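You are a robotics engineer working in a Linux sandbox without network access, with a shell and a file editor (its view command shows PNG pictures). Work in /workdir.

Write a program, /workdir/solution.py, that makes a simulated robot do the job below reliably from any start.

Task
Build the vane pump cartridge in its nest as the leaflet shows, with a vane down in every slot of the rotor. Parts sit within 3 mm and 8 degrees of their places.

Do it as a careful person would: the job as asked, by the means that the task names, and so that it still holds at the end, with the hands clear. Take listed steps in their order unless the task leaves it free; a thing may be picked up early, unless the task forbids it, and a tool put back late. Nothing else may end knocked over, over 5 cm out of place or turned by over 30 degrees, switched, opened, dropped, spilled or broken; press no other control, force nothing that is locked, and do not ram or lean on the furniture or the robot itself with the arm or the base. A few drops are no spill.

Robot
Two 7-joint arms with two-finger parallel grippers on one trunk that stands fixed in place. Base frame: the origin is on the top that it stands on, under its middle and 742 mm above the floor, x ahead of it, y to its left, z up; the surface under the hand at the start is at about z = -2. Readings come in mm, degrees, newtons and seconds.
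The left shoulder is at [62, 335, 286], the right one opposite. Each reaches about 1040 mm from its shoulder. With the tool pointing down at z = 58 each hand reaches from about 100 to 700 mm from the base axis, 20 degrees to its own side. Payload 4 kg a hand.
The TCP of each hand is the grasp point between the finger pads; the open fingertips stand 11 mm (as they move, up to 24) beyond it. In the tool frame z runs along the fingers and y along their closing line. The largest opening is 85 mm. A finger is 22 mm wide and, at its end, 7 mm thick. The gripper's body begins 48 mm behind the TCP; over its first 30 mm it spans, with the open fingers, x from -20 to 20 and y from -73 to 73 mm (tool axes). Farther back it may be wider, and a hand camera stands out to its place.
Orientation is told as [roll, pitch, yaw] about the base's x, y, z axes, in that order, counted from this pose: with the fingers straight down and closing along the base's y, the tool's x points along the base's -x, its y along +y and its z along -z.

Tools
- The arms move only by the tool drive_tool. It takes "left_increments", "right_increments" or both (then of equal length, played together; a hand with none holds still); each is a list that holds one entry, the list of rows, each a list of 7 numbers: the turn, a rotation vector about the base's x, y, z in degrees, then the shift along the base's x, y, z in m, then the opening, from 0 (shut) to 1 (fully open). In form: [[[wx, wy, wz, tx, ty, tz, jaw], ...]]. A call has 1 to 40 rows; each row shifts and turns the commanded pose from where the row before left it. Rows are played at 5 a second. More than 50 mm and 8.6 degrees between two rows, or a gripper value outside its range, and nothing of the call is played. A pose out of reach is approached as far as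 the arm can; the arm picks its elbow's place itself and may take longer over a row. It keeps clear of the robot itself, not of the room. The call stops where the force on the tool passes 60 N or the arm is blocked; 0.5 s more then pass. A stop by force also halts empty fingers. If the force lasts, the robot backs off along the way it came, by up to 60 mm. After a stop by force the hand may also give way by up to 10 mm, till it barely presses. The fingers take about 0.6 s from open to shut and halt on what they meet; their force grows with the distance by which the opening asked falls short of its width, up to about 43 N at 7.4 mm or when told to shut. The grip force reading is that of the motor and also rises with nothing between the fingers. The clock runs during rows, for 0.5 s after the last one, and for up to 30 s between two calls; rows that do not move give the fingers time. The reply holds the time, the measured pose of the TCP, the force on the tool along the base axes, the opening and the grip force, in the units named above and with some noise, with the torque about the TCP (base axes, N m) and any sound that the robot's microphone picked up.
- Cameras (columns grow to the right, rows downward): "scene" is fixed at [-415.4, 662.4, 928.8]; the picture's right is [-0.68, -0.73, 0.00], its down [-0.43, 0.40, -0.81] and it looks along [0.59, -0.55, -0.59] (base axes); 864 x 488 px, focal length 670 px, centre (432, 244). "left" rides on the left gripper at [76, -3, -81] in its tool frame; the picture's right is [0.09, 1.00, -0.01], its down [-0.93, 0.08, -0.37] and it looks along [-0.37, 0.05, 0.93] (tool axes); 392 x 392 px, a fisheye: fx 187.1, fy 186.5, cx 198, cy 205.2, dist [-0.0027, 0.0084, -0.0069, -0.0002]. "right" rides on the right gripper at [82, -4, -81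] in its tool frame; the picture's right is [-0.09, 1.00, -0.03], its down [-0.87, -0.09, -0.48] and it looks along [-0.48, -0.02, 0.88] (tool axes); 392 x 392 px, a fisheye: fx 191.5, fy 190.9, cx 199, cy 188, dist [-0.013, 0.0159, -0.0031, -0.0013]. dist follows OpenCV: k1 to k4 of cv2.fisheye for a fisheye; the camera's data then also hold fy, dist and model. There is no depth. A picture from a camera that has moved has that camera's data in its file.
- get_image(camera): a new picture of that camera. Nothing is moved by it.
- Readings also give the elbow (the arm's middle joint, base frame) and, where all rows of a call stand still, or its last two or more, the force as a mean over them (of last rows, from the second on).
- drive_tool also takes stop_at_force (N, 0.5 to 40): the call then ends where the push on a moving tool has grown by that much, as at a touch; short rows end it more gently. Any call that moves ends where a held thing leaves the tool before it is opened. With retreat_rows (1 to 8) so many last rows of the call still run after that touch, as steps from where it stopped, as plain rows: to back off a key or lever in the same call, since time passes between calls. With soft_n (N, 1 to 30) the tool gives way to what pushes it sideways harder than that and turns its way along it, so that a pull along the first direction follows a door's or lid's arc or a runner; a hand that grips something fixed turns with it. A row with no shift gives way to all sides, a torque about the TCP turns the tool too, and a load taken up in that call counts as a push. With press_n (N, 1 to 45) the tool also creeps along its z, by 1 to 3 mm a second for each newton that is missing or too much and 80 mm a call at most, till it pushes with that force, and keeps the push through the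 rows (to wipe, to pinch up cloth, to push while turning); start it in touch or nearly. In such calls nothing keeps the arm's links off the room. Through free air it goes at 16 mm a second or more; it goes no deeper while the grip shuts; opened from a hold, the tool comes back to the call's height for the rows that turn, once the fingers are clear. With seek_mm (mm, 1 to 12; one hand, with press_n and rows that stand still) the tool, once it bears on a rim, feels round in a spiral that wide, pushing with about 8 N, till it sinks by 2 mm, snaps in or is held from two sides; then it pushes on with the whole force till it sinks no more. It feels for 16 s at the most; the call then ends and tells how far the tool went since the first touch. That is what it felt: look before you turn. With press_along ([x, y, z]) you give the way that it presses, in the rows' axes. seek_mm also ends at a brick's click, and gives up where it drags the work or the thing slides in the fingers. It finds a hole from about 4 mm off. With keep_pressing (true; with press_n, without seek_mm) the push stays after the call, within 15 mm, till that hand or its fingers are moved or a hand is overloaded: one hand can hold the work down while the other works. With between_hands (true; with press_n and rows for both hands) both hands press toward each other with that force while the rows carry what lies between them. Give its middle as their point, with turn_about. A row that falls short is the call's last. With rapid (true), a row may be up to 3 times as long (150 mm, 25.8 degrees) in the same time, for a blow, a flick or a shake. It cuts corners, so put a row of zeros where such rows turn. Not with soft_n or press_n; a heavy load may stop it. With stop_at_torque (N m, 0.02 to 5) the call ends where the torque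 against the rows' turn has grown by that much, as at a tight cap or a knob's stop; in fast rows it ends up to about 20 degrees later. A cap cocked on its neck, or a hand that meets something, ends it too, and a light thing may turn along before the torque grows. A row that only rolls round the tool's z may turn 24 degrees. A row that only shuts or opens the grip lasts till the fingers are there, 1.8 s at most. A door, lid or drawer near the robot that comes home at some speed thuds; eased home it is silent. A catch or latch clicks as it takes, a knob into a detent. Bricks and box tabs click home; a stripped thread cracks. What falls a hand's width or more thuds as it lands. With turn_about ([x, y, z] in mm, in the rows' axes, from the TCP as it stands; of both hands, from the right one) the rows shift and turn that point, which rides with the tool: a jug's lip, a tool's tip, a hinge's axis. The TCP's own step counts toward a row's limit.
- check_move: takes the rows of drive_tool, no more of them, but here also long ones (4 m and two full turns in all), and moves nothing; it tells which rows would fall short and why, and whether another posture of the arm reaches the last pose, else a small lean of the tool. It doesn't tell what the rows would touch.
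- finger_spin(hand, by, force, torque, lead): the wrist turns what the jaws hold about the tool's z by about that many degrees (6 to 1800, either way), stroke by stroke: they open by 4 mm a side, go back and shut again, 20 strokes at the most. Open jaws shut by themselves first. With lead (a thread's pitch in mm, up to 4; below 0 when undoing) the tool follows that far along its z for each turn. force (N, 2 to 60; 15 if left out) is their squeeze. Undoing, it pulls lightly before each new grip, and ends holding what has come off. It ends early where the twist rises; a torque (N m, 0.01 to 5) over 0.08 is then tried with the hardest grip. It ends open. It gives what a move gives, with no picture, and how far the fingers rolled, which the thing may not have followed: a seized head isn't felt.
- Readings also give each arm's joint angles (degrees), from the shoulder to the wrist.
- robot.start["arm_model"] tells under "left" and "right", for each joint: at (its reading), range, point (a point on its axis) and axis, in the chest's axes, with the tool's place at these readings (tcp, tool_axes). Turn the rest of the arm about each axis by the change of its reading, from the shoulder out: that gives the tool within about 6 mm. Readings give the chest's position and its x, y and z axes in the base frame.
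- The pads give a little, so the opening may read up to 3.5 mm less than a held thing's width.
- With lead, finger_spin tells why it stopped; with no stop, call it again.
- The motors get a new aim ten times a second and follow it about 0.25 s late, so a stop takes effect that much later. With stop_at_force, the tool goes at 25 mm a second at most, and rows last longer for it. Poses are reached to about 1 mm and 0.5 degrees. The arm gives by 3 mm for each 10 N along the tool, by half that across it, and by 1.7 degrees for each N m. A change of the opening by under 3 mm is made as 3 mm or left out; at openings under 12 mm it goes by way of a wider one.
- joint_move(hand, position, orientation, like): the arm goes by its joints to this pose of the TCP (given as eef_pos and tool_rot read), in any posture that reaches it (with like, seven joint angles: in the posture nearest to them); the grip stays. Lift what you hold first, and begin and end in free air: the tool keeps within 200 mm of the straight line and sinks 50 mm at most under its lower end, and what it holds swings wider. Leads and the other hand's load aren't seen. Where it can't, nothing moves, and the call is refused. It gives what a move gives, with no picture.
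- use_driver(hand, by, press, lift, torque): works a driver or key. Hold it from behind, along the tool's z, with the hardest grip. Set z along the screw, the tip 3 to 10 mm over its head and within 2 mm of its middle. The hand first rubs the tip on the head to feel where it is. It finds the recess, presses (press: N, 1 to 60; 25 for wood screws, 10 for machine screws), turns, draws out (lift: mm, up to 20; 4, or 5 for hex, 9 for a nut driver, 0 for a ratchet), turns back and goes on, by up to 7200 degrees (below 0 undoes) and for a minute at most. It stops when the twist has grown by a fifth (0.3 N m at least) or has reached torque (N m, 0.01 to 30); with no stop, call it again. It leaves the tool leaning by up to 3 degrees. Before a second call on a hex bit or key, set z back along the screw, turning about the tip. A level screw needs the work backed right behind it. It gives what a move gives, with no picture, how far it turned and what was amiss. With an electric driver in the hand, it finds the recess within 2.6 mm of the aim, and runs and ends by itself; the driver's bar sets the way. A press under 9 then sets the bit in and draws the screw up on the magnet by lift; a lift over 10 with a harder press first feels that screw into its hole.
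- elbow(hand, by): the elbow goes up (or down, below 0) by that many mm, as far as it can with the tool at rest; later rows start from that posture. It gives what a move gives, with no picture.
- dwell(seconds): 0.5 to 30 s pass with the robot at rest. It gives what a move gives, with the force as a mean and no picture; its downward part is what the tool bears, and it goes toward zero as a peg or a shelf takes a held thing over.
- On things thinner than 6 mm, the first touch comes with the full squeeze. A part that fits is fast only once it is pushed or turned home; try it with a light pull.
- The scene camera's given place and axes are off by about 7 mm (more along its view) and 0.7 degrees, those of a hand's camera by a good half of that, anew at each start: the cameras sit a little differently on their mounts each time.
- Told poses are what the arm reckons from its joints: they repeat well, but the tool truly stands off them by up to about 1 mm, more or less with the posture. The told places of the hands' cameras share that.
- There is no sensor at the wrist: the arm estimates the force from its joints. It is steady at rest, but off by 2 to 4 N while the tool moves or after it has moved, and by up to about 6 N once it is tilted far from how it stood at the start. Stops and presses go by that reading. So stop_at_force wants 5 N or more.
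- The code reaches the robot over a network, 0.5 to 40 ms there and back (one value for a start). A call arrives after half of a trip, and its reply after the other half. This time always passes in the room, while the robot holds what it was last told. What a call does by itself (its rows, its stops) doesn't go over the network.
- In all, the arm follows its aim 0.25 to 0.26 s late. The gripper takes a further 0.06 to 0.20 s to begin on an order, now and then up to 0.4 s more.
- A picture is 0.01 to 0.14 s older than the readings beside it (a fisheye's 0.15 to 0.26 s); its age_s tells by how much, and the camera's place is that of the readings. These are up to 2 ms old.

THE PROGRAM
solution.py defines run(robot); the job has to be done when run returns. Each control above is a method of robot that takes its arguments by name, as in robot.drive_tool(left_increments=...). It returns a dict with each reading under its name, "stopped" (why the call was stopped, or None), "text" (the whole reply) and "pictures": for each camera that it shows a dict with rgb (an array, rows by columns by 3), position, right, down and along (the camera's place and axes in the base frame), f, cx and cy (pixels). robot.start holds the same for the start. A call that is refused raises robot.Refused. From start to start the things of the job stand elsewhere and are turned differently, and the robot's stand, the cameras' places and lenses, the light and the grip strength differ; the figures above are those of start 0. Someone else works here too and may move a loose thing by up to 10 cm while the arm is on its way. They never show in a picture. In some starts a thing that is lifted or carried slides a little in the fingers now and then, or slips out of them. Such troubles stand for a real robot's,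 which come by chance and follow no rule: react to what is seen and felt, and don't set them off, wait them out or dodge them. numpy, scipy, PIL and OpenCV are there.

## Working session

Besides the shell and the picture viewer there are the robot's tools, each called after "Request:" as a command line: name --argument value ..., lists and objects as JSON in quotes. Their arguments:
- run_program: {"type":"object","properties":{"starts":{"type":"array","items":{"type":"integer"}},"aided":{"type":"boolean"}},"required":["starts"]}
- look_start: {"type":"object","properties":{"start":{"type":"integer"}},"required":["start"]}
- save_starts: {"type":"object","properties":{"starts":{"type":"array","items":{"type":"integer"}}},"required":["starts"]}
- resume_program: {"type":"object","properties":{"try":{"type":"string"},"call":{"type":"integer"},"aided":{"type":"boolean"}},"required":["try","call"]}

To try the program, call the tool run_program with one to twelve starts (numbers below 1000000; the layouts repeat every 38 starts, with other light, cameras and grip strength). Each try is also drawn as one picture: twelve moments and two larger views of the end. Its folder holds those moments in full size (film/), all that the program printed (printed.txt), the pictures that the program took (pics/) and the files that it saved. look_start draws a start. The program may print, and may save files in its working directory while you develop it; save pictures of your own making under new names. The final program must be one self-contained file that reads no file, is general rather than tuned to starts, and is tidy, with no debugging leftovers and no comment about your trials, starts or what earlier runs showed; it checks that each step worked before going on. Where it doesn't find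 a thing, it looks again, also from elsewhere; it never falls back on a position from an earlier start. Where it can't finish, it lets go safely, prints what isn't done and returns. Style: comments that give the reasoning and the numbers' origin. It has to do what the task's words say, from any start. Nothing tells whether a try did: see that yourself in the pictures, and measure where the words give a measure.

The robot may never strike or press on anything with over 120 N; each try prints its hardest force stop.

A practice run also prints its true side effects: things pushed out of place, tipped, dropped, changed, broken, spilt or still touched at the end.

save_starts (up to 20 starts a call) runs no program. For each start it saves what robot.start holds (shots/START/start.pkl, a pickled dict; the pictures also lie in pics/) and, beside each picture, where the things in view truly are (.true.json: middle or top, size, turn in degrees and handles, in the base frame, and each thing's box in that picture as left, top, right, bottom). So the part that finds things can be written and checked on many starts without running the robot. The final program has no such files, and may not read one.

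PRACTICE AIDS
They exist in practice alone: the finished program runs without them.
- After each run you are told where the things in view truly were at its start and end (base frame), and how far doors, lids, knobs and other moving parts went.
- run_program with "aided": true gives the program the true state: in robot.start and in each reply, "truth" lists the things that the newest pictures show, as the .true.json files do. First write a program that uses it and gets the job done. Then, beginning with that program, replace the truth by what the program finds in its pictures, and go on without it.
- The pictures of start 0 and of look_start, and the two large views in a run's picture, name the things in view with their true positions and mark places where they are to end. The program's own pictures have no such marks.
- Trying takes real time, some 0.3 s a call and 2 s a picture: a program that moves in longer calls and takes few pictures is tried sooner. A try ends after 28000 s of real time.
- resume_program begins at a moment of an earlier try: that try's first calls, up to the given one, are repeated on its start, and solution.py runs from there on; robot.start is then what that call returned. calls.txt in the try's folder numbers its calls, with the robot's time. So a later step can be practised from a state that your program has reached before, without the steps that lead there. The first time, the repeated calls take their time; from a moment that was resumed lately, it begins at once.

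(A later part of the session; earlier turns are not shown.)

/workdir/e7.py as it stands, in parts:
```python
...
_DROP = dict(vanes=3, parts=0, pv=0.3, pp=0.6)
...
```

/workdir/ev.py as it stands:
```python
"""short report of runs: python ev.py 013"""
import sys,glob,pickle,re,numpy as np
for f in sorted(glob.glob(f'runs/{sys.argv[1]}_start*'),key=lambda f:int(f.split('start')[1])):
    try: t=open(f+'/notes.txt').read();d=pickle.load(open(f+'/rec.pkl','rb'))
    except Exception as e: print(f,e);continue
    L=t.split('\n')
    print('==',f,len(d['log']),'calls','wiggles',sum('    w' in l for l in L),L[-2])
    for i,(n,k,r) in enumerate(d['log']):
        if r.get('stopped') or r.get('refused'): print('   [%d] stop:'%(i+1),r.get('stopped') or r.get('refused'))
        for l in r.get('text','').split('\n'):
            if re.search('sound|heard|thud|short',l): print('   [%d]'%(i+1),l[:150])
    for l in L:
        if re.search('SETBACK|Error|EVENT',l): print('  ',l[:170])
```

Request:
run_program --starts '[152,155,160,164,168,176]' --aided true

```text
start 152: the program ran to its end; ended at 168 s after 129 calls; force stops 0; side effects: none; picture: runs/025_start152/film.png
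truly, at the start (base frame, mm): slotted rotor middle [237.0, 218.0, 22.0], turned -176.0 degrees; cam ring middle [392.0, 34.0, 22.0], turned -80.0 degrees; pump vane middle [233.0, -110.0, 22.0], turned -177.0 degrees; pump vane middle [232.0, -156.0, 22.0], turned 179.0 degrees; pump vane middle [231.0, -201.0, 22.0], turned -4.0 degrees; pump vane middle [230.0, -247.0, 22.0], turned 179.0 degrees; pump vane middle [317.0, -92.0, 22.0], turned -1.0 degrees; pump vane middle [313.0, -158.0, 22.0], turned 179.0 degrees; pump vane middle [312.0, -203.0, 22.0], turned 179.0 degrees; pump vane middle [311.0, -249.0, 22.0], turned -178.0 degrees; top port plate middle [282.0, 101.0, 22.0], turned -90.0 degrees; vane cartridge leaflet middle [557.0, 123.0, 130.0], turned -89.0 degrees; cartridge base plate middle [317.0, -1.0, 38.0], turned -91.0 degrees; vane cartridge kit board middle [271.0, 0.0, 9.0], turned -91.0 degrees; blue works t-shirt middle [686.0, -233.0, 36.0], its own corners (two of the hem, then the upper outer ends) [[627.0, -352.0, -1.0], [662.0, -277.0, -1.0], [752.0, -255.0, -1.0], [556.0, -298.0, -1.0]], the middle of its top edge [711.0, -115.0, -1.0], 14% lying open
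truly, at the end (base frame, mm): slotted rotor middle [317.0, -1.0, 38.0], turned -92.0 degrees; cam ring middle [317.0, 0.0, 38.0], turned -91.0 degrees; pump vane middle [233.0, -110.0, 22.0], turned -177.0 degrees; pump vane middle [232.0, -156.0, 22.0], turned 179.0 degrees; pump vane middle [317.0, -92.0, 22.0], turned -1.0 degrees; pump vane middle [313.0, -158.0, 22.0], turned 179.0 degrees; top port plate middle [317.0, -1.0, 63.0], turned -91.0 degrees; grey tray middle [617.0, 592.0, 180.0], turned -91.0 degrees; vane cartridge leaflet middle [557.0, 123.0, 130.0], turned -89.0 degrees; blue works t-shirt middle [686.0, -233.0, 36.0], its own corners (two of the hem, then the upper outer ends) [[627.0, -352.0, -1.0], [662.0, -277.0, -1.0], [752.0, -255.0, -1.0], [556.0, -298.0, -1.0]], the middle of its top edge [711.0, -115.0, -1.0], 14% lying open
The cartridge is built.

start 155: the program ran to its end; ended at 361 s after 274 calls; force stops 0; side effects: none; picture: runs/025_start155/film.png
truly, at the start (base frame, mm): slotted rotor middle [352.0, 240.0, 21.0], turned 9.0 degrees; cam ring middle [432.0, 44.0, 21.0], turned -20.0 degrees; pump vane middle [263.0, -132.0, 21.0], turned 171.0 degrees; pump vane middle [258.0, -176.0, 21.0], turned -7.0 degrees; pump vane middle [228.0, -217.0, 21.0], turned -6.0 degrees; pump vane middle [248.0, -264.0, 21.0], turned 173.0 degrees; pump vane middle [341.0, -142.0, 21.0], turned 173.0 degrees; pump vane middle [336.0, -185.0, 21.0], turned 176.0 degrees; pump vane middle [331.0, -229.0, 21.0], turned 173.0 degrees; pump vane middle [326.0, -273.0, 21.0], turned 173.0 degrees; top port plate middle [377.0, 143.0, 21.0], turned -33.0 degrees; cartridge base plate middle [354.0, -35.0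, 37.0], turned -97.0 degrees; vane cartridge leaflet middle [687.0, 83.0, 130.0], turned -88.0 degrees; vane cartridge kit board middle [310.0, -30.0, 9.0], turned -97.0 degrees; blue works t-shirt middle [701.0, -300.0, 37.0], its own corners (two of the hem, then the upper outer ends) [[632.0, -413.0, -1.0], [673.0, -342.0, -1.0], [765.0, -328.0, -1.0], [566.0, -353.0, -1.0]], the middle of its top edge [737.0, -185.0, -1.0], 14% lying open
truly, at the end (base frame, mm): slotted rotor middle [353.0, -35.0, 37.0], turned 82.0 degrees; cam ring middle [353.0, -35.0, 37.0], turned -97.0 degrees; pump vane middle [263.0, -132.0, 21.0], turned 171.0 degrees; pump vane middle [258.0, -176.0, 21.0], turned -7.0 degrees; pump vane middle [341.0, -142.0, 21.0], turned 173.0 degrees; pump vane middle [336.0, -185.0, 21.0], turned 176.0 degrees; top port plate middle [353.0, -35.0, 60.0], turned -98.0 degrees; grey tray middle [708.0, 528.0, 182.0], turned -97.0 degrees; blue works t-shirt middle [701.0, -300.0, 37.0], its own corners (two of the hem, then the upper outer ends) [[632.0, -413.0, -1.0], [673.0, -342.0, -1.0], [765.0, -328.0, -1.0], [566.0, -353.0, -1.0]], the middle of its top edge [737.0, -185.0, -1.0], 14% lying open
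Setback: TEST DROP.
Setback: TEST DROP.
Setback: the right arm was stopped: stopped in row 5 (right hand): the held thing left the tool; the commanded pose is now the measured one.
Setback: TEST DROP.
Setback: TEST DROP.
Setback: TEST DROP.
Setback: TEST DROP.
The cartridge is built.

start 160: the program ran to its end; ended at 299 s after 213 calls; force stops 0; side effects: none; picture: runs/025_start160/film.png
truly, at the start (base frame, mm): slotted rotor middle [274.0, 187.0, 21.0], turned -152.0 degrees; cam ring middle [428.0, 70.0, 21.0], turned -17.0 degrees; pump vane middle [250.0, -124.0, 21.0], turned 173.0 degrees; pump vane middle [244.0, -171.0, 21.0], turned 170.0 degrees; pump vane middle [263.0, -212.0, 21.0], turned -171.0 degrees; pump vane middle [233.0, -264.0, 21.0], turned 176.0 degrees; pump vane middle [354.0, -127.0, 21.0], turned 161.0 degrees; pump vane middle [305.0, -173.0, 21.0], turned 176.0 degrees; pump vane middle [322.0, -227.0, 21.0], turned 173.0 degrees; pump vane middle [316.0, -274.0, 21.0], turned 173.0 degrees; top port plate middle [400.0, 182.0, 21.0], turned 71.0 degrees; vane cartridge leaflet middle [630.0, 94.0, 129.0], turned -95.0 degrees; cartridge base plate middle [347.0, -19.0, 38.0], turned -97.0 degrees; vane cartridge kit board middle [300.0, -14.0, 8.0], turned -97.0 degrees; blue works t-shirt middle [691.0, -286.0, 35.0], its own corners (two of the hem, then the upper outer ends) [[621.0, -398.0, -2.0], [662.0, -327.0, -2.0], [754.0, -313.0, -3.0], [555.0, -337.0, -3.0]], the middle of its top edge [727.0, -170.0, -2.0], 14% lying open
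truly, at the end (base frame, mm): cam ring middle [348.0, -19.0, 38.0], turned 83.0 degrees; pump vane middle [250.0, -124.0, 21.0], turned 173.0 degrees; pump vane middle [244.0, -171.0, 21.0], turned 170.0 degrees; pump vane middle [263.0, -212.0, 21.0], turned -171.0 degrees; pump vane middle [354.0, -127.0, 21.0], turned 161.0 degrees; pump vane middle [305.0, -173.0, 21.0], turned 176.0 degrees; top port plate middle [348.0, -20.0, 63.0], turned 83.0 degrees; grey tray middle [700.0, 542.0, 179.0], turned -97.0 degrees; blue works t-shirt middle [691.0, -286.0, 35.0], its own corners (two of the hem, then the upper outer ends) [[621.0, -398.0, -2.0], [662.0, -327.0, -2.0], [754.0, -313.0, -3.0], [555.0, -337.0, -3.0]], the middle of its top edge [727.0, -170.0, -2.0], 14% lying open
Setback: TEST DROP.
Setback: TEST DROP.
Setback: TEST DROP.
Setback: TEST DROP.
Setback: TEST DROP.
Setback: TEST DROP.
The cartridge is built.

start 164: the program ran to its end; ended at 303 s after 227 calls; force stops 0; side effects: none; picture: runs/025_start164/film.png
truly, at the start (base frame, mm): slotted rotor middle [274.0, 60.0, 22.0], turned 170.0 degrees; cam ring middle [469.0, 70.0, 17.0], turned -115.0 degrees; pump vane middle [250.0, -118.0, 22.0], turned 174.0 degrees; pump vane middle [245.0, -164.0, 22.0], turned 174.0 degrees; pump vane middle [240.0, -209.0, 22.0], turned 174.0 degrees; pump vane middle [235.0, -254.0, 22.0], turned 174.0 degrees; pump vane middle [350.0, -119.0, 22.0], turned 169.0 degrees; pump vane middle [325.0, -172.0, 22.0], turned -8.0 degrees; pump vane middle [320.0, -218.0, 22.0], turned 171.0 degrees; pump vane middle [294.0, -265.0, 22.0], turned 162.0 degrees; top port plate middle [345.0, 207.0, 22.0], turned 148.0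 degrees; blue works t-shirt middle [691.0, -280.0, 37.0], its own corners (two of the hem, then the upper outer ends) [[622.0, -393.0, 0.0], [663.0, -321.0, 0.0], [755.0, -306.0, -1.0], [556.0, -333.0, -1.0]], the middle of its top edge [726.0, -163.0, 0.0], 14% lying open; vane cartridge leaflet middle [671.0, 99.0, 131.0], turned -88.0 degrees; cartridge base plate middle [343.0, -17.0, 39.0], turned -96.0 degrees; vane cartridge kit board middle [297.0, -12.0, 9.0], turned -96.0 degrees
truly, at the end (base frame, mm): slotted rotor middle [343.0, -16.0, 38.0], turned 174.0 degrees; cam ring middle [343.0, -16.0, 39.0], turned 84.0 degrees; pump vane middle [250.0, -118.0, 22.0], turned 174.0 degrees; pump vane middle [350.0, -119.0, 22.0], turned 169.0 degrees; top port plate middle [343.0, -16.0, 65.0], turned 84.0 degrees; grey tray middle [691.0, 548.0, 181.0], turned -96.0 degrees; blue works t-shirt middle [691.0, -280.0, 37.0], its own corners (two of the hem, then the upper outer ends) [[622.0, -393.0, 0.0], [663.0, -321.0, 0.0], [755.0, -306.0, -1.0], [556.0, -333.0, -1.0]], the middle of its top edge [726.0, -163.0, 0.0], 14% lying open; 46 mm guide ring middle [881.0, 447.0, 166.0], turned -96.0 degrees
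Setback: TEST DROP.
Setback: TEST DROP.
Setback: TEST DROP.
Setback: TEST DROP.
The cartridge is built.

start 168: the program ran to its end; ended at 356 s after 258 calls; force stops 0; side effects: none; picture: runs/025_start168/film.png
truly, at the start (base frame, mm): slotted rotor middle [163.0, 230.0, 14.0], turned -135.0 degrees; cam ring middle [263.0, 223.0, 14.0], turned 172.0 degrees; pump vane middle [212.0, -112.0, 13.0], turned 5.0 degrees; pump vane middle [198.0, -145.0, 13.0], turned -10.0 degrees; pump vane middle [201.0, -200.0, 13.0], turned 14.0 degrees; pump vane middle [225.0, -237.0, 13.0], turned -171.0 degrees; pump vane middle [286.0, -104.0, 13.0], turned -174.0 degrees; pump vane middle [273.0, -142.0, 13.0], turned -180.0 degrees; pump vane middle [278.0, -211.0, 13.0], turned 178.0 degrees; pump vane middle [280.0, -243.0, 13.0], turned -159.0 degrees; top port plate middle [409.0, -65.0, 3.0], turned -94.0 degrees; vane cartridge leaflet middle [574.0, 199.0, 124.0], turned -84.0 degrees; blue works t-shirt middle [675.0, -185.0, 30.0], its own corners (two of the hem, then the upper outer ends) [[632.0, -310.0, -7.0], [656.0, -232.0, -7.0], [743.0, -198.0, -8.0], [554.0, -266.0, -8.0]], the middle of its top edge [685.0, -64.0, -7.0], 14% lying open; cartridge base plate middle [276.0, -2.0, 29.0], turned -84.0 degrees; vane cartridge kit board middle [234.0, -6.0, 2.0], turned -84.0 degrees
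truly, at the end (base frame, mm): cam ring middle [276.0, -2.0, 29.0], turned -84.0 degrees; pump vane middle [212.0, -112.0, 13.0], turned 5.0 degrees; pump vane middle [198.0, -145.0, 13.0], turned -10.0 degrees; pump vane middle [201.0, -200.0, 13.0], turned 14.0 degrees; pump vane middle [225.0, -237.0, 13.0], turned -171.0 degrees; pump vane middle [286.0, -104.0, 13.0], turned -174.0 degrees; pump vane middle [273.0, -142.0, 13.0], turned -180.0 degrees; pump vane middle [278.0, -211.0, 13.0], turned 178.0 degrees; pump vane middle [280.0, -243.0, 13.0], turned -159.0 degrees; top port plate middle [276.0, -2.0, 51.0], turned -83.0 degrees; grey tray middle [492.0, 652.0, 174.0], turned -106.0 degrees; vane cartridge leaflet middle [574.0, 199.0, 124.0], turned -84.0 degrees
Setback: TEST DROP.
Setback: TEST DROP.
Setback: the right arm was stopped: stopped in row 2 (right hand): the held thing left the tool; the commanded pose is now the measured one.
Setback: TEST DROP.
Setback: TEST DROP.
Setback: TEST DROP.
Setback: TEST DROP.
The cartridge is built.

start 176: the program ran to its end; ended at 338 s after 263 calls; force stops 0; side effects: none; picture: runs/025_start176/film.png
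truly, at the start (base frame, mm): slotted rotor middle [270.0, 32.0, 23.0], turned -57.0 degrees; cam ring middle [436.0, 26.0, 23.0], turned -175.0 degrees; pump vane middle [253.0, -149.0, 23.0], turned 171.0 degrees; pump vane middle [271.0, -183.0, 23.0], turned 179.0 degrees; pump vane middle [251.0, -241.0, 23.0], turned 176.0 degrees; pump vane middle [269.0, -275.0, 23.0], turned 179.0 degrees; pump vane middle [354.0, -139.0, 23.0], turned 179.0 degrees; pump vane middle [372.0, -179.0, 23.0], turned 146.0 degrees; pump vane middle [352.0, -231.0, 23.0], turned -4.0 degrees; pump vane middle [351.0, -277.0, 23.0], turned 179.0 degrees; top port plate middle [431.0, 96.0, 23.0], turned 116.0 degrees; vane cartridge leaflet middle [679.0, 113.0, 131.0], turned -88.0 degrees; cartridge base plate middle [357.0, -26.0, 40.0], turned -91.0 degrees; vane cartridge kit board middle [311.0, -25.0, 10.0], turned -91.0 degrees; blue works t-shirt middle [726.0, -258.0, 37.0], its own corners (two of the hem, then the upper outer ends) [[667.0, -377.0, 0.0], [701.0, -302.0, 0.0], [792.0, -279.0, 0.0], [596.0, -323.0, 0.0]], the middle of its top edge [750.0, -140.0, 0.0], 14% lying open
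truly, at the end (base frame, mm): slotted rotor middle [357.0, -26.0, 40.0], turned -1.0 degrees; cam ring middle [356.0, -26.0, 40.0], turned -91.0 degrees; pump vane middle [253.0, -149.0, 23.0], turned 171.0 degrees; pump vane middle [271.0, -183.0, 23.0], turned 179.0 degrees; pump vane middle [354.0, -139.0, 23.0], turned 179.0 degrees; pump vane middle [372.0, -179.0, 23.0], turned 146.0 degrees; top port plate middle [356.0, -26.0, 64.0], turned 89.0 degrees; grey tray middle [655.0, 567.0, 181.0], turned -91.0 degrees; blue works t-shirt middle [726.0, -258.0, 37.0], its own corners (two of the hem, then the upper outer ends) [[667.0, -377.0, 0.0], [701.0, -302.0, 0.0], [792.0, -279.0, 0.0], [596.0, -323.0, 0.0]], the middle of its top edge [750.0, -140.0, 0.0], 14% lying open
Setback: TEST DROP.
Setback: TEST DROP.
Setback: TEST DROP.
Setback: TEST DROP.
Setback: TEST DROP.
Setback: TEST DROP.
The cartridge is built.
```

```bash
cd /workdir; python ev.py 025 | grep -v "changed by as much\|TEST" | cut -c1-170; grep -h "measured\|settle" runs/025_*/notes.txt | cut -c1-120
```

```text
== runs/025_start152 129 calls wiggles 0 cpu 8 mem 240
== runs/025_start155 274 calls wiggles 2 cpu 22 mem 240
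   [85] stop: stopped in row 5 (right hand): the held thing left the tool; the commanded pose is now the measured one
   [85] SETBACK the right arm was stopped: stopped in row 5 (right hand): the held thing left the tool; the commanded pose is now the measured one
== runs/025_start160 213 calls wiggles 0 cpu 16 mem 237
   [39] stop: stopped in row 6 (right hand): the held thing left the tool; the commanded pose is now the measured one
== runs/025_start164 227 calls wiggles 2 cpu 19 mem 240
== runs/025_start168 258 calls wiggles 0 cpu 22 mem 239
   [79] stop: stopped in row 2 (right hand): the held thing left the tool; the commanded pose is now the measured one
   [196] heard: thud
   [79] SETBACK the right arm was stopped: stopped in row 2 (right hand): the held thing left the tool; the commanded pose is now the measured one
== runs/025_start176 263 calls wiggles 0 cpu 21 mem 240
[32] measured rotor [236.91 216.32   9.03  -1.25   0.83  94.41] 0.99
[70] measured cam ring [391.53  33.49   9.36  -0.17   0.31  99.92] 0.98
[105] measured top port plate [282.1  100.09   9.54  -0.61   0.47  90.35] 0.99
[32] measured rotor [353.17 238.68   8.96  -2.02   1.84   8.93] 0.98
[49] measured rotor [356.99  52.05  48.18  25.04 -78.82 112.34] 0.55
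[55] measured rotor [355.23  67.43   9.06  -1.37   1.44  54.34] 0.99
[72] measured rotor [340.54 -33.22  56.73  31.99  21.7   77.62] 0.34
[78] measured rotor [273.93 -13.29   8.73   0.02   2.14 170.99] 0.99
[85] SETBACK the right arm was stopped: stopped in row 5 (right hand): the held thing left the tool; the commanded pose 
[94] measured rotor [276.84 -14.22   8.67   0.73   3.02  87.36] 0.97
[111] measured rotor [290.22 -18.61   9.    -0.46   1.07  25.08] 0.99
[128] measured rotor [369.83 -20.22  66.86 -35.21 -74.38 131.31] 0.42
[136] measured rotor [268.56 -55.19   9.24  -0.32   3.38  87.9 ] 0.96
[174] measured cam ring [432.43  43.09   8.88   1.6   -0.32 159.43] 0.98
[191] measured cam ring [ 393.45    3.3    16.61  -17.2    -7.92 -143.72] 1.0
[208] measured cam ring [356.26 -36.15  -0.22   4.38  -6.12 -98.52] 0.67
[214] measured cam ring [434.34 -12.5    9.17   1.03   0.72 137.47] 0.97
[249] measured top port plate [378.41 142.57   9.51   0.3    0.58 147.07] 0.97
[32] measured rotor [274.33 186.31   8.06  -1.34   1.55  28.12] 0.95
[49] measured rotor [305.12 117.82  17.34   5.36 -26.36  79.39] 0.16
[55] measured rotor [375.32 111.96   8.38  -1.52   0.72  38.61] 0.98
[72] measured cam ring [428.    69.86   8.81  -0.56  -0.37 -17.27] 1.0
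[89] measured cam ring [428.45  69.55   9.08  -0.85  -0.78 162.65] 1.0
[106] measured cam ring [341.96 -21.25   3.24  21.39   6.8  176.52] 0.43
[112] measured cam ring [460.03  36.81   6.25  30.99  -1.75 171.96] 0.99
[130] measured cam ring [352.95 -11.6   45.85  -2.57  32.48  79.17] 0.98
[166] measured top port plate [ 400.74  182.31    8.23   -0.27   -0.28 -108.63] 0.98
[183] measured top port plate [ 368.97   59.94   40.03   48.37   56.48 -107.5 ] 0.39
[189] measured top port plate [ 383.74  111.38    8.54   -0.51   -0.81 -103.75] 0.97
[32] measured rotor [273.01  59.15  10.93  -0.99   2.88  79.94] 0.97
[49] measured rotor [330.3   -0.94  62.72  51.37 -55.26 147.61] 0.47
[57] measured rotor [209.77   8.28  10.61  -0.56   0.67  70.73] 0.97
[74] measured rotor [326.57 -10.33  59.34  38.88  17.24  74.11] 0.32
[80] measured rotor [267.42  -2.18   9.81  -0.9    1.67 157.66] 1.0
[97] measured rotor [334.13  -2.98  28.22 -12.74 -46.57 100.82] 0.28
[103] measured rotor [256.55  -9.69   9.63   0.09   2.3  131.65] 0.95
[141] measured cam ring [465.24  70.28   6.18  10.34  13.22  63.59] 1.0
[160] measured cam ring [ 340.3   -17.14    1.38   -6.64    6.5  -109.02] 0.51
[166] measured cam ring [413.35  32.82  16.    14.93   6.59 169.31] 0.99
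[201] measured top port plate [345.16 206.36  10.25  -0.79  -0.36 -32.26] 0.99
[32] measured rotor [163.07 229.46   2.21  -0.75   0.45  44.74] 1.0
[50] measured rotor [272.49   2.8   53.94   9.69   0.86  60.82] 0.35
[56] measured rotor [257.06  80.77   1.8   -1.95   1.34  82.42] 1.0
[73] measured cam ring [263.33 222.59   2.43  -0.7    1.54 172.24] 1.0
[79] SETBACK the right arm was stopped: stopped in row 2 (right hand): the held thing left the tool; the commanded pose 
[81] settle [-0.51  0.68  2.2   0.2  -0.1   0.  ]
[89] measured cam ring [266.67 245.39   2.26   1.49  -0.42 172.07] 1.0
[106] measured cam ring [275.6    4.79  -2.77  20.88 -20.51  93.96] 0.41
[122] measured cam ring [273.45  27.06  26.69 -34.38  27.16  81.38] 0.83
[172] measured top port plate [408.88 -64.78  -9.61  -0.06  -0.55 -94.45] 0.99
[189] measured top port plate [414.02 -60.24  -9.    -0.39   0.07  86.75] 0.99
[206] measured top port plate [276.17  -2.09  28.91   0.69  -0.49  96.1 ] 0.77
[212] measured top port plate [366.29 -38.91   2.46  -0.29  -0.17 -89.94] 0.97
[229] measured top port plate [275.71  -1.55  29.65   1.84  -0.46 -83.87] 0.76
[235] measured top port plate [333.91 -12.96   8.69   9.84  10.   103.53] 1.0
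[32] measured rotor [269.24  31.24  11.3   -1.62   2.48  32.58] 0.97
[71] measured cam ring [436.03  25.87  11.33  -0.6   -0.39   4.68] 1.0
[88] measured cam ring [ 420.62   15.51   17.53  -17.13    1.9  -151.43] 0.99
[124] measured top port plate [431.14  96.73  11.15  -0.16  -0.52 -64.36] 0.98
[141] measured top port plate [356.08 -26.23  39.59  -0.81   0.95  88.46] 0.79
[147] measured top port plate [395.88  42.83  17.24 -11.06  -7.95 -75.6 ] 1.0
[164] measured top port plate [356.19 -25.37  40.21  -0.23   0.17 -91.38] 0.82
[170] measured top port plate [399.57  47.13  16.61 -11.06  -6.41 -73.64] 0.97
[187] measured top port plate [355.97 -26.76  39.71  -2.25   1.96  88.57] 0.83
[193] measured top port plate [407.86  41.5   17.11  -3.7   14.33 109.09] 0.96
[210] measured top port plate [356.1  -26.55  39.79  -1.8   -1.95 -91.38] 0.83
[216] measured top port plate [ 414.5     6.49   18.15  -13.58    8.81 -110.49] 0.99
[233] measured top port plate [356.14 -26.4   39.9   -0.02  -1.79 -91.53] 0.81
[239] measured top port plate [ 414.46   -2.14   18.18  -13.85    8.91 -109.96] 0.99
```

```bash
cd /workdir && cat > e10.py <<'EOF'

_DROP.update(vanes=1, parts=0, pv=0.15)
EOF
cat src/p*.py e7.py e10.py rec.py > solution.py && python -c "import runpy;runpy.run_path('solution.py')"
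```

```text
(no output)
```

Request:
run_program --starts '[195,198,200,204,205,208,220]' --aided true

```text
start 195: the program ran to its end; ended at 579 s after 444 calls; force stops 0; side effects: none; picture: runs/026_start195/film.png
truly, at the start (base frame, mm): slotted rotor middle [361.0, 233.0, 23.0], turned -13.0 degrees; cam ring middle [265.0, 76.0, 23.0], turned -119.0 degrees; pump vane middle [229.0, -114.0, 23.0], turned -7.0 degrees; pump vane middle [244.0, -149.0, 23.0], turned 170.0 degrees; pump vane middle [220.0, -204.0, 23.0], turned 174.0 degrees; pump vane middle [235.0, -250.0, 23.0], turned 165.0 degrees; pump vane middle [309.0, -122.0, 23.0], turned 174.0 degrees; pump vane middle [304.0, -167.0, 23.0], turned 175.0 degrees; pump vane middle [300.0, -212.0, 23.0], turned 174.0 degrees; pump vane middle [295.0, -257.0, 23.0], turned 174.0 degrees; top port plate middle [303.0, 186.0, 23.0], turned -8.0 degrees; vane cartridge leaflet middle [643.0, 105.0, 131.0], turned -91.0 degrees; cartridge base plate middle [321.0, -13.0, 39.0], turned -96.0 degrees; vane cartridge kit board middle [276.0, -8.0, 10.0], turned -96.0 degrees; blue works t-shirt middle [671.0, -274.0, 38.0], its own corners (two of the hem, then the upper outer ends) [[602.0, -387.0, 0.0], [643.0, -315.0, 0.0], [735.0, -300.0, 0.0], [536.0, -328.0, 0.0]], the middle of its top edge [705.0, -157.0, 0.0], 14% lying open
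truly, at the end (base frame, mm): cam ring middle [320.0, -13.0, 39.0], turned -96.0 degrees; top port plate middle [320.0, -13.0, 63.0], turned -96.0 degrees; grey tray middle [666.0, 554.0, 183.0], turned -96.0 degrees; blue works t-shirt middle [671.0, -274.0, 38.0], its own corners (two of the hem, then the upper outer ends) [[602.0, -387.0, 0.0], [643.0, -315.0, 0.0], [735.0, -300.0, 0.0], [536.0, -328.0, 0.0]], the middle of its top edge [705.0, -157.0, 0.0], 14% lying open
Setback: TEST DROP.
The cartridge is built.

start 198: the program ran to its end; ended at 716 s after 527 calls; force stops 0; side effects: none; picture: runs/026_start198/film.png
truly, at the start (base frame, mm): slotted rotor middle [274.0, 187.0, 21.0], turned -152.0 degrees; cam ring middle [428.0, 70.0, 21.0], turned -17.0 degrees; pump vane middle [250.0, -124.0, 21.0], turned 173.0 degrees; pump vane middle [244.0, -171.0, 21.0], turned 170.0 degrees; pump vane middle [263.0, -212.0, 21.0], turned -171.0 degrees; pump vane middle [233.0, -264.0, 21.0], turned 176.0 degrees; pump vane middle [354.0, -127.0, 21.0], turned 161.0 degrees; pump vane middle [305.0, -173.0, 21.0], turned 176.0 degrees; pump vane middle [322.0, -227.0, 21.0], turned 173.0 degrees; pump vane middle [316.0, -274.0, 21.0], turned 173.0 degrees; top port plate middle [400.0, 182.0, 21.0], turned 71.0 degrees; vane cartridge leaflet middle [630.0, 94.0, 129.0], turned -95.0 degrees; cartridge base plate middle [347.0, -19.0, 38.0], turned -97.0 degrees; vane cartridge kit board middle [300.0, -14.0, 8.0], turned -97.0 degrees; blue works t-shirt middle [691.0, -286.0, 35.0], its own corners (two of the hem, then the upper outer ends) [[621.0, -398.0, -2.0], [662.0, -327.0, -2.0], [754.0, -313.0, -3.0], [555.0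, -337.0, -3.0]], the middle of its top edge [727.0, -170.0, -2.0], 14% lying open
truly, at the end (base frame, mm): cam ring middle [347.0, -20.0, 38.0], turned 83.0 degrees; top port plate middle [347.0, -20.0, 63.0], turned -97.0 degrees; grey tray middle [700.0, 542.0, 179.0], turned -97.0 degrees; blue works t-shirt middle [691.0, -286.0, 35.0], its own corners (two of the hem, then the upper outer ends) [[621.0, -398.0, -2.0], [662.0, -327.0, -2.0], [754.0, -313.0, -3.0], [555.0, -337.0, -3.0]], the middle of its top edge [727.0, -170.0, -2.0], 14% lying open
Setback: TEST DROP.
Setback: no vane is there.
The cartridge is built.

start 200: the program ran to its end; ended at 729 s after 579 calls; force stops 0; side effects: none; picture: runs/026_start200/film.png
truly, at the start (base frame, mm): slotted rotor middle [231.0, 200.0, 22.0], turned -138.0 degrees; cam ring middle [348.0, 237.0, 22.0], turned -98.0 degrees; pump vane middle [267.0, -72.0, 22.0], turned -173.0 degrees; pump vane middle [272.0, -114.0, 22.0], turned -173.0 degrees; pump vane middle [277.0, -155.0, 22.0], turned -173.0 degrees; pump vane middle [282.0, -197.0, 22.0], turned -173.0 degrees; pump vane middle [324.0, -69.0, 22.0], turned -156.0 degrees; pump vane middle [346.0, -105.0, 22.0], turned -173.0 degrees; pump vane middle [326.0, -132.0, 22.0], turned -178.0 degrees; pump vane middle [355.0, -188.0, 22.0], turned 8.0 degrees; top port plate middle [407.0, -112.0, 22.0], turned 76.0 degrees; vane cartridge leaflet middle [563.0, 206.0, 132.0], turned -75.0 degrees; cartridge base plate middle [329.0, 37.0, 37.0], turned -83.0 degrees; vane cartridge kit board middle [288.0, 33.0, 10.0], turned -83.0 degrees; blue works t-shirt middle [731.0, -141.0, 38.0], its own corners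 (two of the hem, then the upper outer ends) [[689.0, -266.0, 1.0], [713.0, -188.0, 1.0], [799.0, -153.0, 1.0], [611.0, -223.0, 1.0]], the middle of its top edge [739.0, -20.0, 1.0], 14% lying open
truly, at the end (base frame, mm): cam ring middle [329.0, 38.0, 37.0], turned -84.0 degrees; top port plate middle [329.0, 37.0, 59.0], turned 97.0 degrees; vane cartridge leaflet middle [563.0, 206.0, 132.0], turned -75.0 degrees
Setback: TEST DROP.
Setback: the vane's pose remains in doubt.
The cartridge is built.

start 204: the program ran to its end; ended at 609 s after 472 calls; force stops 0; side effects: none; picture: runs/026_start204/film.png
truly, at the start (base frame, mm): slotted rotor middle [684.0, -262.0, 16.0], turned 97.0 degrees; cam ring middle [598.0, -154.0, 16.0], turned 80.0 degrees; top port plate middle [596.0, 212.0, 16.0], turned 91.0 degrees; vane cartridge leaflet middle [379.0, -165.0, 126.0], turned 88.0 degrees; blue works t-shirt middle [294.0, 223.0, 32.0], its own corners (two of the hem, then the upper outer ends) [[348.0, 344.0, -6.0], [317.0, 268.0, -5.0], [228.0, 242.0, -6.0], [422.0, 293.0, -6.0]], the middle of its top edge [274.0, 104.0, -5.0], 14% lying open; cartridge base plate middle [675.0, 6.0, 32.0], turned 91.0 degrees; vane cartridge kit board middle [718.0, 7.0, 4.0], turned 91.0 degrees
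truly, at the end (base frame, mm): slotted rotor middle [674.0, 6.0, 31.0], turned -179.0 degrees; cam ring middle [675.0, 6.0, 32.0], turned 90.0 degrees; pump vane middle [661.0, 1.0, 31.0], turned 24.0 degrees; pump vane middle [661.0, 12.0, 31.0], turned -23.0 degrees; pump vane middle [669.0, -6.0, 31.0], turned 67.0 degrees; pump vane middle [680.0, 20.0, 31.0], turned 67.0 degrees; top port plate middle [675.0, 6.0, 55.0], turned 90.0 degrees; grey tray middle [397.0, -598.0, 176.0], turned 91.0 degrees; 46 mm guide ring middle [196.0, -521.0, 160.0], turned 91.0 degrees; 42 mm wiper ring middle [197.0, -601.0, 157.0], turned 91.0 degrees; vane cartridge leaflet middle [379.0, -165.0, 126.0], turned 88.0 degrees; 36 mm rod seal middle [199.0, -681.0, 158.0], turned 91.0 degrees; blue works t-shirt middle [294.0, 223.0, 32.0], its own corners (two of the hem, then the upper outer ends) [[348.0, 344.0, -6.0], [317.0, 268.0, -5.0], [228.0, 242.0, -6.0], [422.0, 293.0, -6.0]], the middle of its top edge [274.0, 104.0, -5.0], 14% lying open
Setback: TEST DROP.
The cartridge is built.

start 205: the program ran to its end; ended at 827 s after 642 calls; force stops 0; side effects: none; picture: runs/026_start205/film.png
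truly, at the start (base frame, mm): slotted rotor middle [305.0, 90.0, 19.0], turned 41.0 degrees; cam ring middle [442.0, 196.0, 19.0], turned -17.0 degrees; pump vane middle [285.0, -112.0, 19.0], turned 166.0 degrees; pump vane middle [283.0, -162.0, 19.0], turned 155.0 degrees; pump vane middle [277.0, -188.0, 19.0], turned 178.0 degrees; pump vane middle [287.0, -257.0, 19.0], turned 167.0 degrees; pump vane middle [356.0, -128.0, 19.0], turned 167.0 degrees; pump vane middle [351.0, -143.0, 19.0], turned 165.0 degrees; pump vane middle [356.0, -182.0, 19.0], turned -28.0 degrees; pump vane middle [372.0, -235.0, 19.0], turned 178.0 degrees; top port plate middle [453.0, 115.0, 19.0], turned 93.0 degrees; cartridge base plate middle [380.0, -7.0, 34.0], turned -92.0 degrees; vane cartridge leaflet middle [682.0, 138.0, 130.0], turned -101.0 degrees; vane cartridge kit board middle [338.0, -6.0, 7.0], turned -92.0 degrees; blue works t-shirt middle [751.0, -242.0, 36.0], its own corners (two of the hem, then the upper outer ends) [[691.0, -360.0, -1.0], [726.0, -286.0, -1.0], [817.0, -264.0, -2.0], [620.0, -306.0, -2.0]], the middle of its top edge [777.0, -124.0, -1.0], 14% lying open
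truly, at the end (base frame, mm): cam ring middle [380.0, -8.0, 34.0], turned 88.0 degrees; pump vane middle [365.0, -13.0, 34.0], turned 20.0 degrees; top port plate middle [380.0, -7.0, 56.0], turned 88.0 degrees; grey tray middle [665.0, 588.0, 180.0], turned -80.0 degrees
Setback: the left arm was stopped: stopped in row 10 (left hand): the held thing left the tool; the commanded pose is now the measured one.
Setback: the left arm was stopped: stopped in row 4 (left hand): the held thing left the tool; the commanded pose is now the measured one.
Setback: TEST DROP.
The cartridge is built.

start 208: the program ran to its end; ended at 729 s after 543 calls; force stops 0; side effects: none; picture: runs/026_start208/film.png
truly, at the start (base frame, mm): slotted rotor middle [250.0, 105.0, 25.0], turned 50.0 degrees; cam ring middle [292.0, 185.0, 25.0], turned 134.0 degrees; pump vane middle [239.0, -126.0, 24.0], turned 180.0 degrees; pump vane middle [239.0, -172.0, 24.0], turned -177.0 degrees; pump vane middle [239.0, -218.0, 24.0], turned -4.0 degrees; pump vane middle [224.0, -285.0, 24.0], turned 178.0 degrees; pump vane middle [321.0, -126.0, 24.0], turned -179.0 degrees; pump vane middle [300.0, -184.0, 24.0], turned -165.0 degrees; pump vane middle [321.0, -218.0, 24.0], turned 180.0 degrees; pump vane middle [320.0, -264.0, 24.0], turned 0.0 degrees; top port plate middle [367.0, 172.0, 25.0], turned 96.0 degrees; vane cartridge leaflet middle [558.0, 84.0, 133.0], turned -92.0 degrees; cartridge base plate middle [322.0, -13.0, 41.0], turned -90.0 degrees; blue works t-shirt middle [695.0, -239.0, 39.0], its own corners (two of the hem, then the upper outer ends) [[638.0, -358.0, 2.0], [671.0, -283.0, 2.0], [761.0, -259.0, 1.0], [566.0, -306.0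, 1.0]], the middle of its top edge [717.0, -120.0, 2.0], 14% lying open; vane cartridge kit board middle [276.0, -13.0, 11.0], turned -90.0 degrees
truly, at the end (base frame, mm): slotted rotor middle [322.0, -13.0, 41.0], turned 90.0 degrees; cam ring middle [322.0, -13.0, 41.0], turned 89.0 degrees; pump vane middle [336.0, -19.0, 41.0], turned 158.0 degrees; pump vane middle [317.0, 1.0, 41.0], turned -67.0 degrees; pump vane middle [308.0, -19.0, 41.0], turned -157.0 degrees; pump vane middle [328.0, 2.0, 41.0], turned 67.0 degrees; pump vane middle [308.0, -7.0, 41.0], turned 158.0 degrees; pump vane middle [316.0, -27.0, 41.0], turned 68.0 degrees; pump vane middle [328.0, -27.0, 41.0], turned -67.0 degrees; top port plate middle [322.0, -13.0, 66.0], turned 90.0 degrees; grey tray middle [609.0, 585.0, 184.0], turned -90.0 degrees; 46 mm guide ring middle [809.0, 504.0, 168.0], turned -90.0 degrees; 42 mm wiper ring middle [809.0, 584.0, 164.0], turned -90.0 degrees; blue works t-shirt middle [695.0, -239.0, 39.0], its own corners (two of the hem, then the upper outer ends) [[638.0, -358.0, 2.0], [671.0, -283.0, 2.0], [761.0, -259.0, 1.0], [566.0, -306.0, 1.0]], the middle of its top edge [717.0, -120.0, 2.0], 14% lying open
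Setback: TEST DROP.
Setback: the left arm was stopped: stopped in row 1 (left hand): the held thing left the tool; the commanded pose is now the measured one.
Setback: the left arm was stopped: stopped in row 2 (left hand): the held thing left the tool; the commanded pose is now the measured one.
The cartridge is built.

start 220: the program ran to its end; ended at 1352 s after 1030 calls; force stops 0; side effects: none; picture: runs/026_start220/film.png
truly, at the start (base frame, mm): slotted rotor middle [246.0, -11.0, 14.0], turned 39.0 degrees; cam ring middle [400.0, -3.0, 14.0], turned -179.0 degrees; pump vane middle [233.0, -143.0, 14.0], turned 174.0 degrees; pump vane middle [229.0, -184.0, 14.0], turned 170.0 degrees; pump vane middle [224.0, -225.0, 14.0], turned 174.0 degrees; pump vane middle [220.0, -267.0, 14.0], turned 170.0 degrees; pump vane middle [325.0, -142.0, 14.0], turned 174.0 degrees; pump vane middle [302.0, -192.0, 14.0], turned 174.0 degrees; pump vane middle [298.0, -233.0, 14.0], turned -6.0 degrees; pump vane middle [293.0, -275.0, 14.0], turned 174.0 degrees; top port plate middle [436.0, 142.0, 12.0], turned -37.0 degrees; vane cartridge leaflet middle [593.0, 87.0, 125.0], turned -101.0 degrees; cartridge base plate middle [317.0, -49.0, 29.0], turned -96.0 degrees; blue works t-shirt middle [670.0, -311.0, 31.0], its own corners (two of the hem, then the upper outer ends) [[602.0, -425.0, -6.0], [642.0, -353.0, -6.0], [734.0, -338.0, -7.0], [536.0, -365.0, -7.0]], the middle of its top edge [705.0, -195.0, -6.0], 14% lying open; vane cartridge kit board middle [276.0, -45.0, 2.0], turned -96.0 degrees
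truly, at the end (base frame, mm): slotted rotor middle [317.0, -49.0, 29.0], turned 84.0 degrees; cam ring middle [317.0, -49.0, 29.0], turned -96.0 degrees; pump vane middle [329.0, -56.0, 29.0], turned 152.0 degrees; pump vane middle [321.0, -62.0, 29.0], turned -74.0 degrees; pump vane middle [323.0, -37.0, 29.0], turned 62.0 degrees; pump vane middle [231.0, -198.0, 12.0], turned -176.0 degrees; pump vane middle [303.0, -53.0, 29.0], turned -163.0 degrees; pump vane middle [304.0, -42.0, 29.0], turned 152.0 degrees; pump vane middle [295.0, -233.0, 18.0], turned -6.0 degrees; pump vane middle [331.0, -45.0, 29.0], turned -163.0 degrees; top port plate middle [436.0, 142.0, 12.0], turned -37.0 degrees; grey tray middle [724.0, 480.0, 174.0], turned -120.0 degrees; blue works t-shirt middle [670.0, -311.0, 31.0], its own corners (two of the hem, then the upper outer ends) [[602.0, -425.0, -6.0], [642.0, -353.0, -6.0], [734.0, -338.0, -7.0], [536.0, -365.0, -7.0]], the middle of its top edge [705.0, -195.0, -6.0], 14% lying open
Setback: TEST DROP.
Setback: the left arm was stopped: stopped in row 1 (left hand): the held thing left the tool; the commanded pose is now the measured one.
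Setback: the left arm was stopped: stopped in row 8 (left hand): the held thing left the tool; the commanded pose is now the measured one.
Setback: no vane is there.
Setback: no vane is there.
Setback: the fingers did not close on it.
Setback: no vane is there.
Setback: the fingers did not close on it.
Setback: no vane is there.
Setback: no vane is there.
Setback: no vane is there.
Setback: no vane is there.
Setback: no vane is there.
Setback: no vane is there.
Setback: no vane is there.
Not done: vane 7, vane 8, the top port plate.
```

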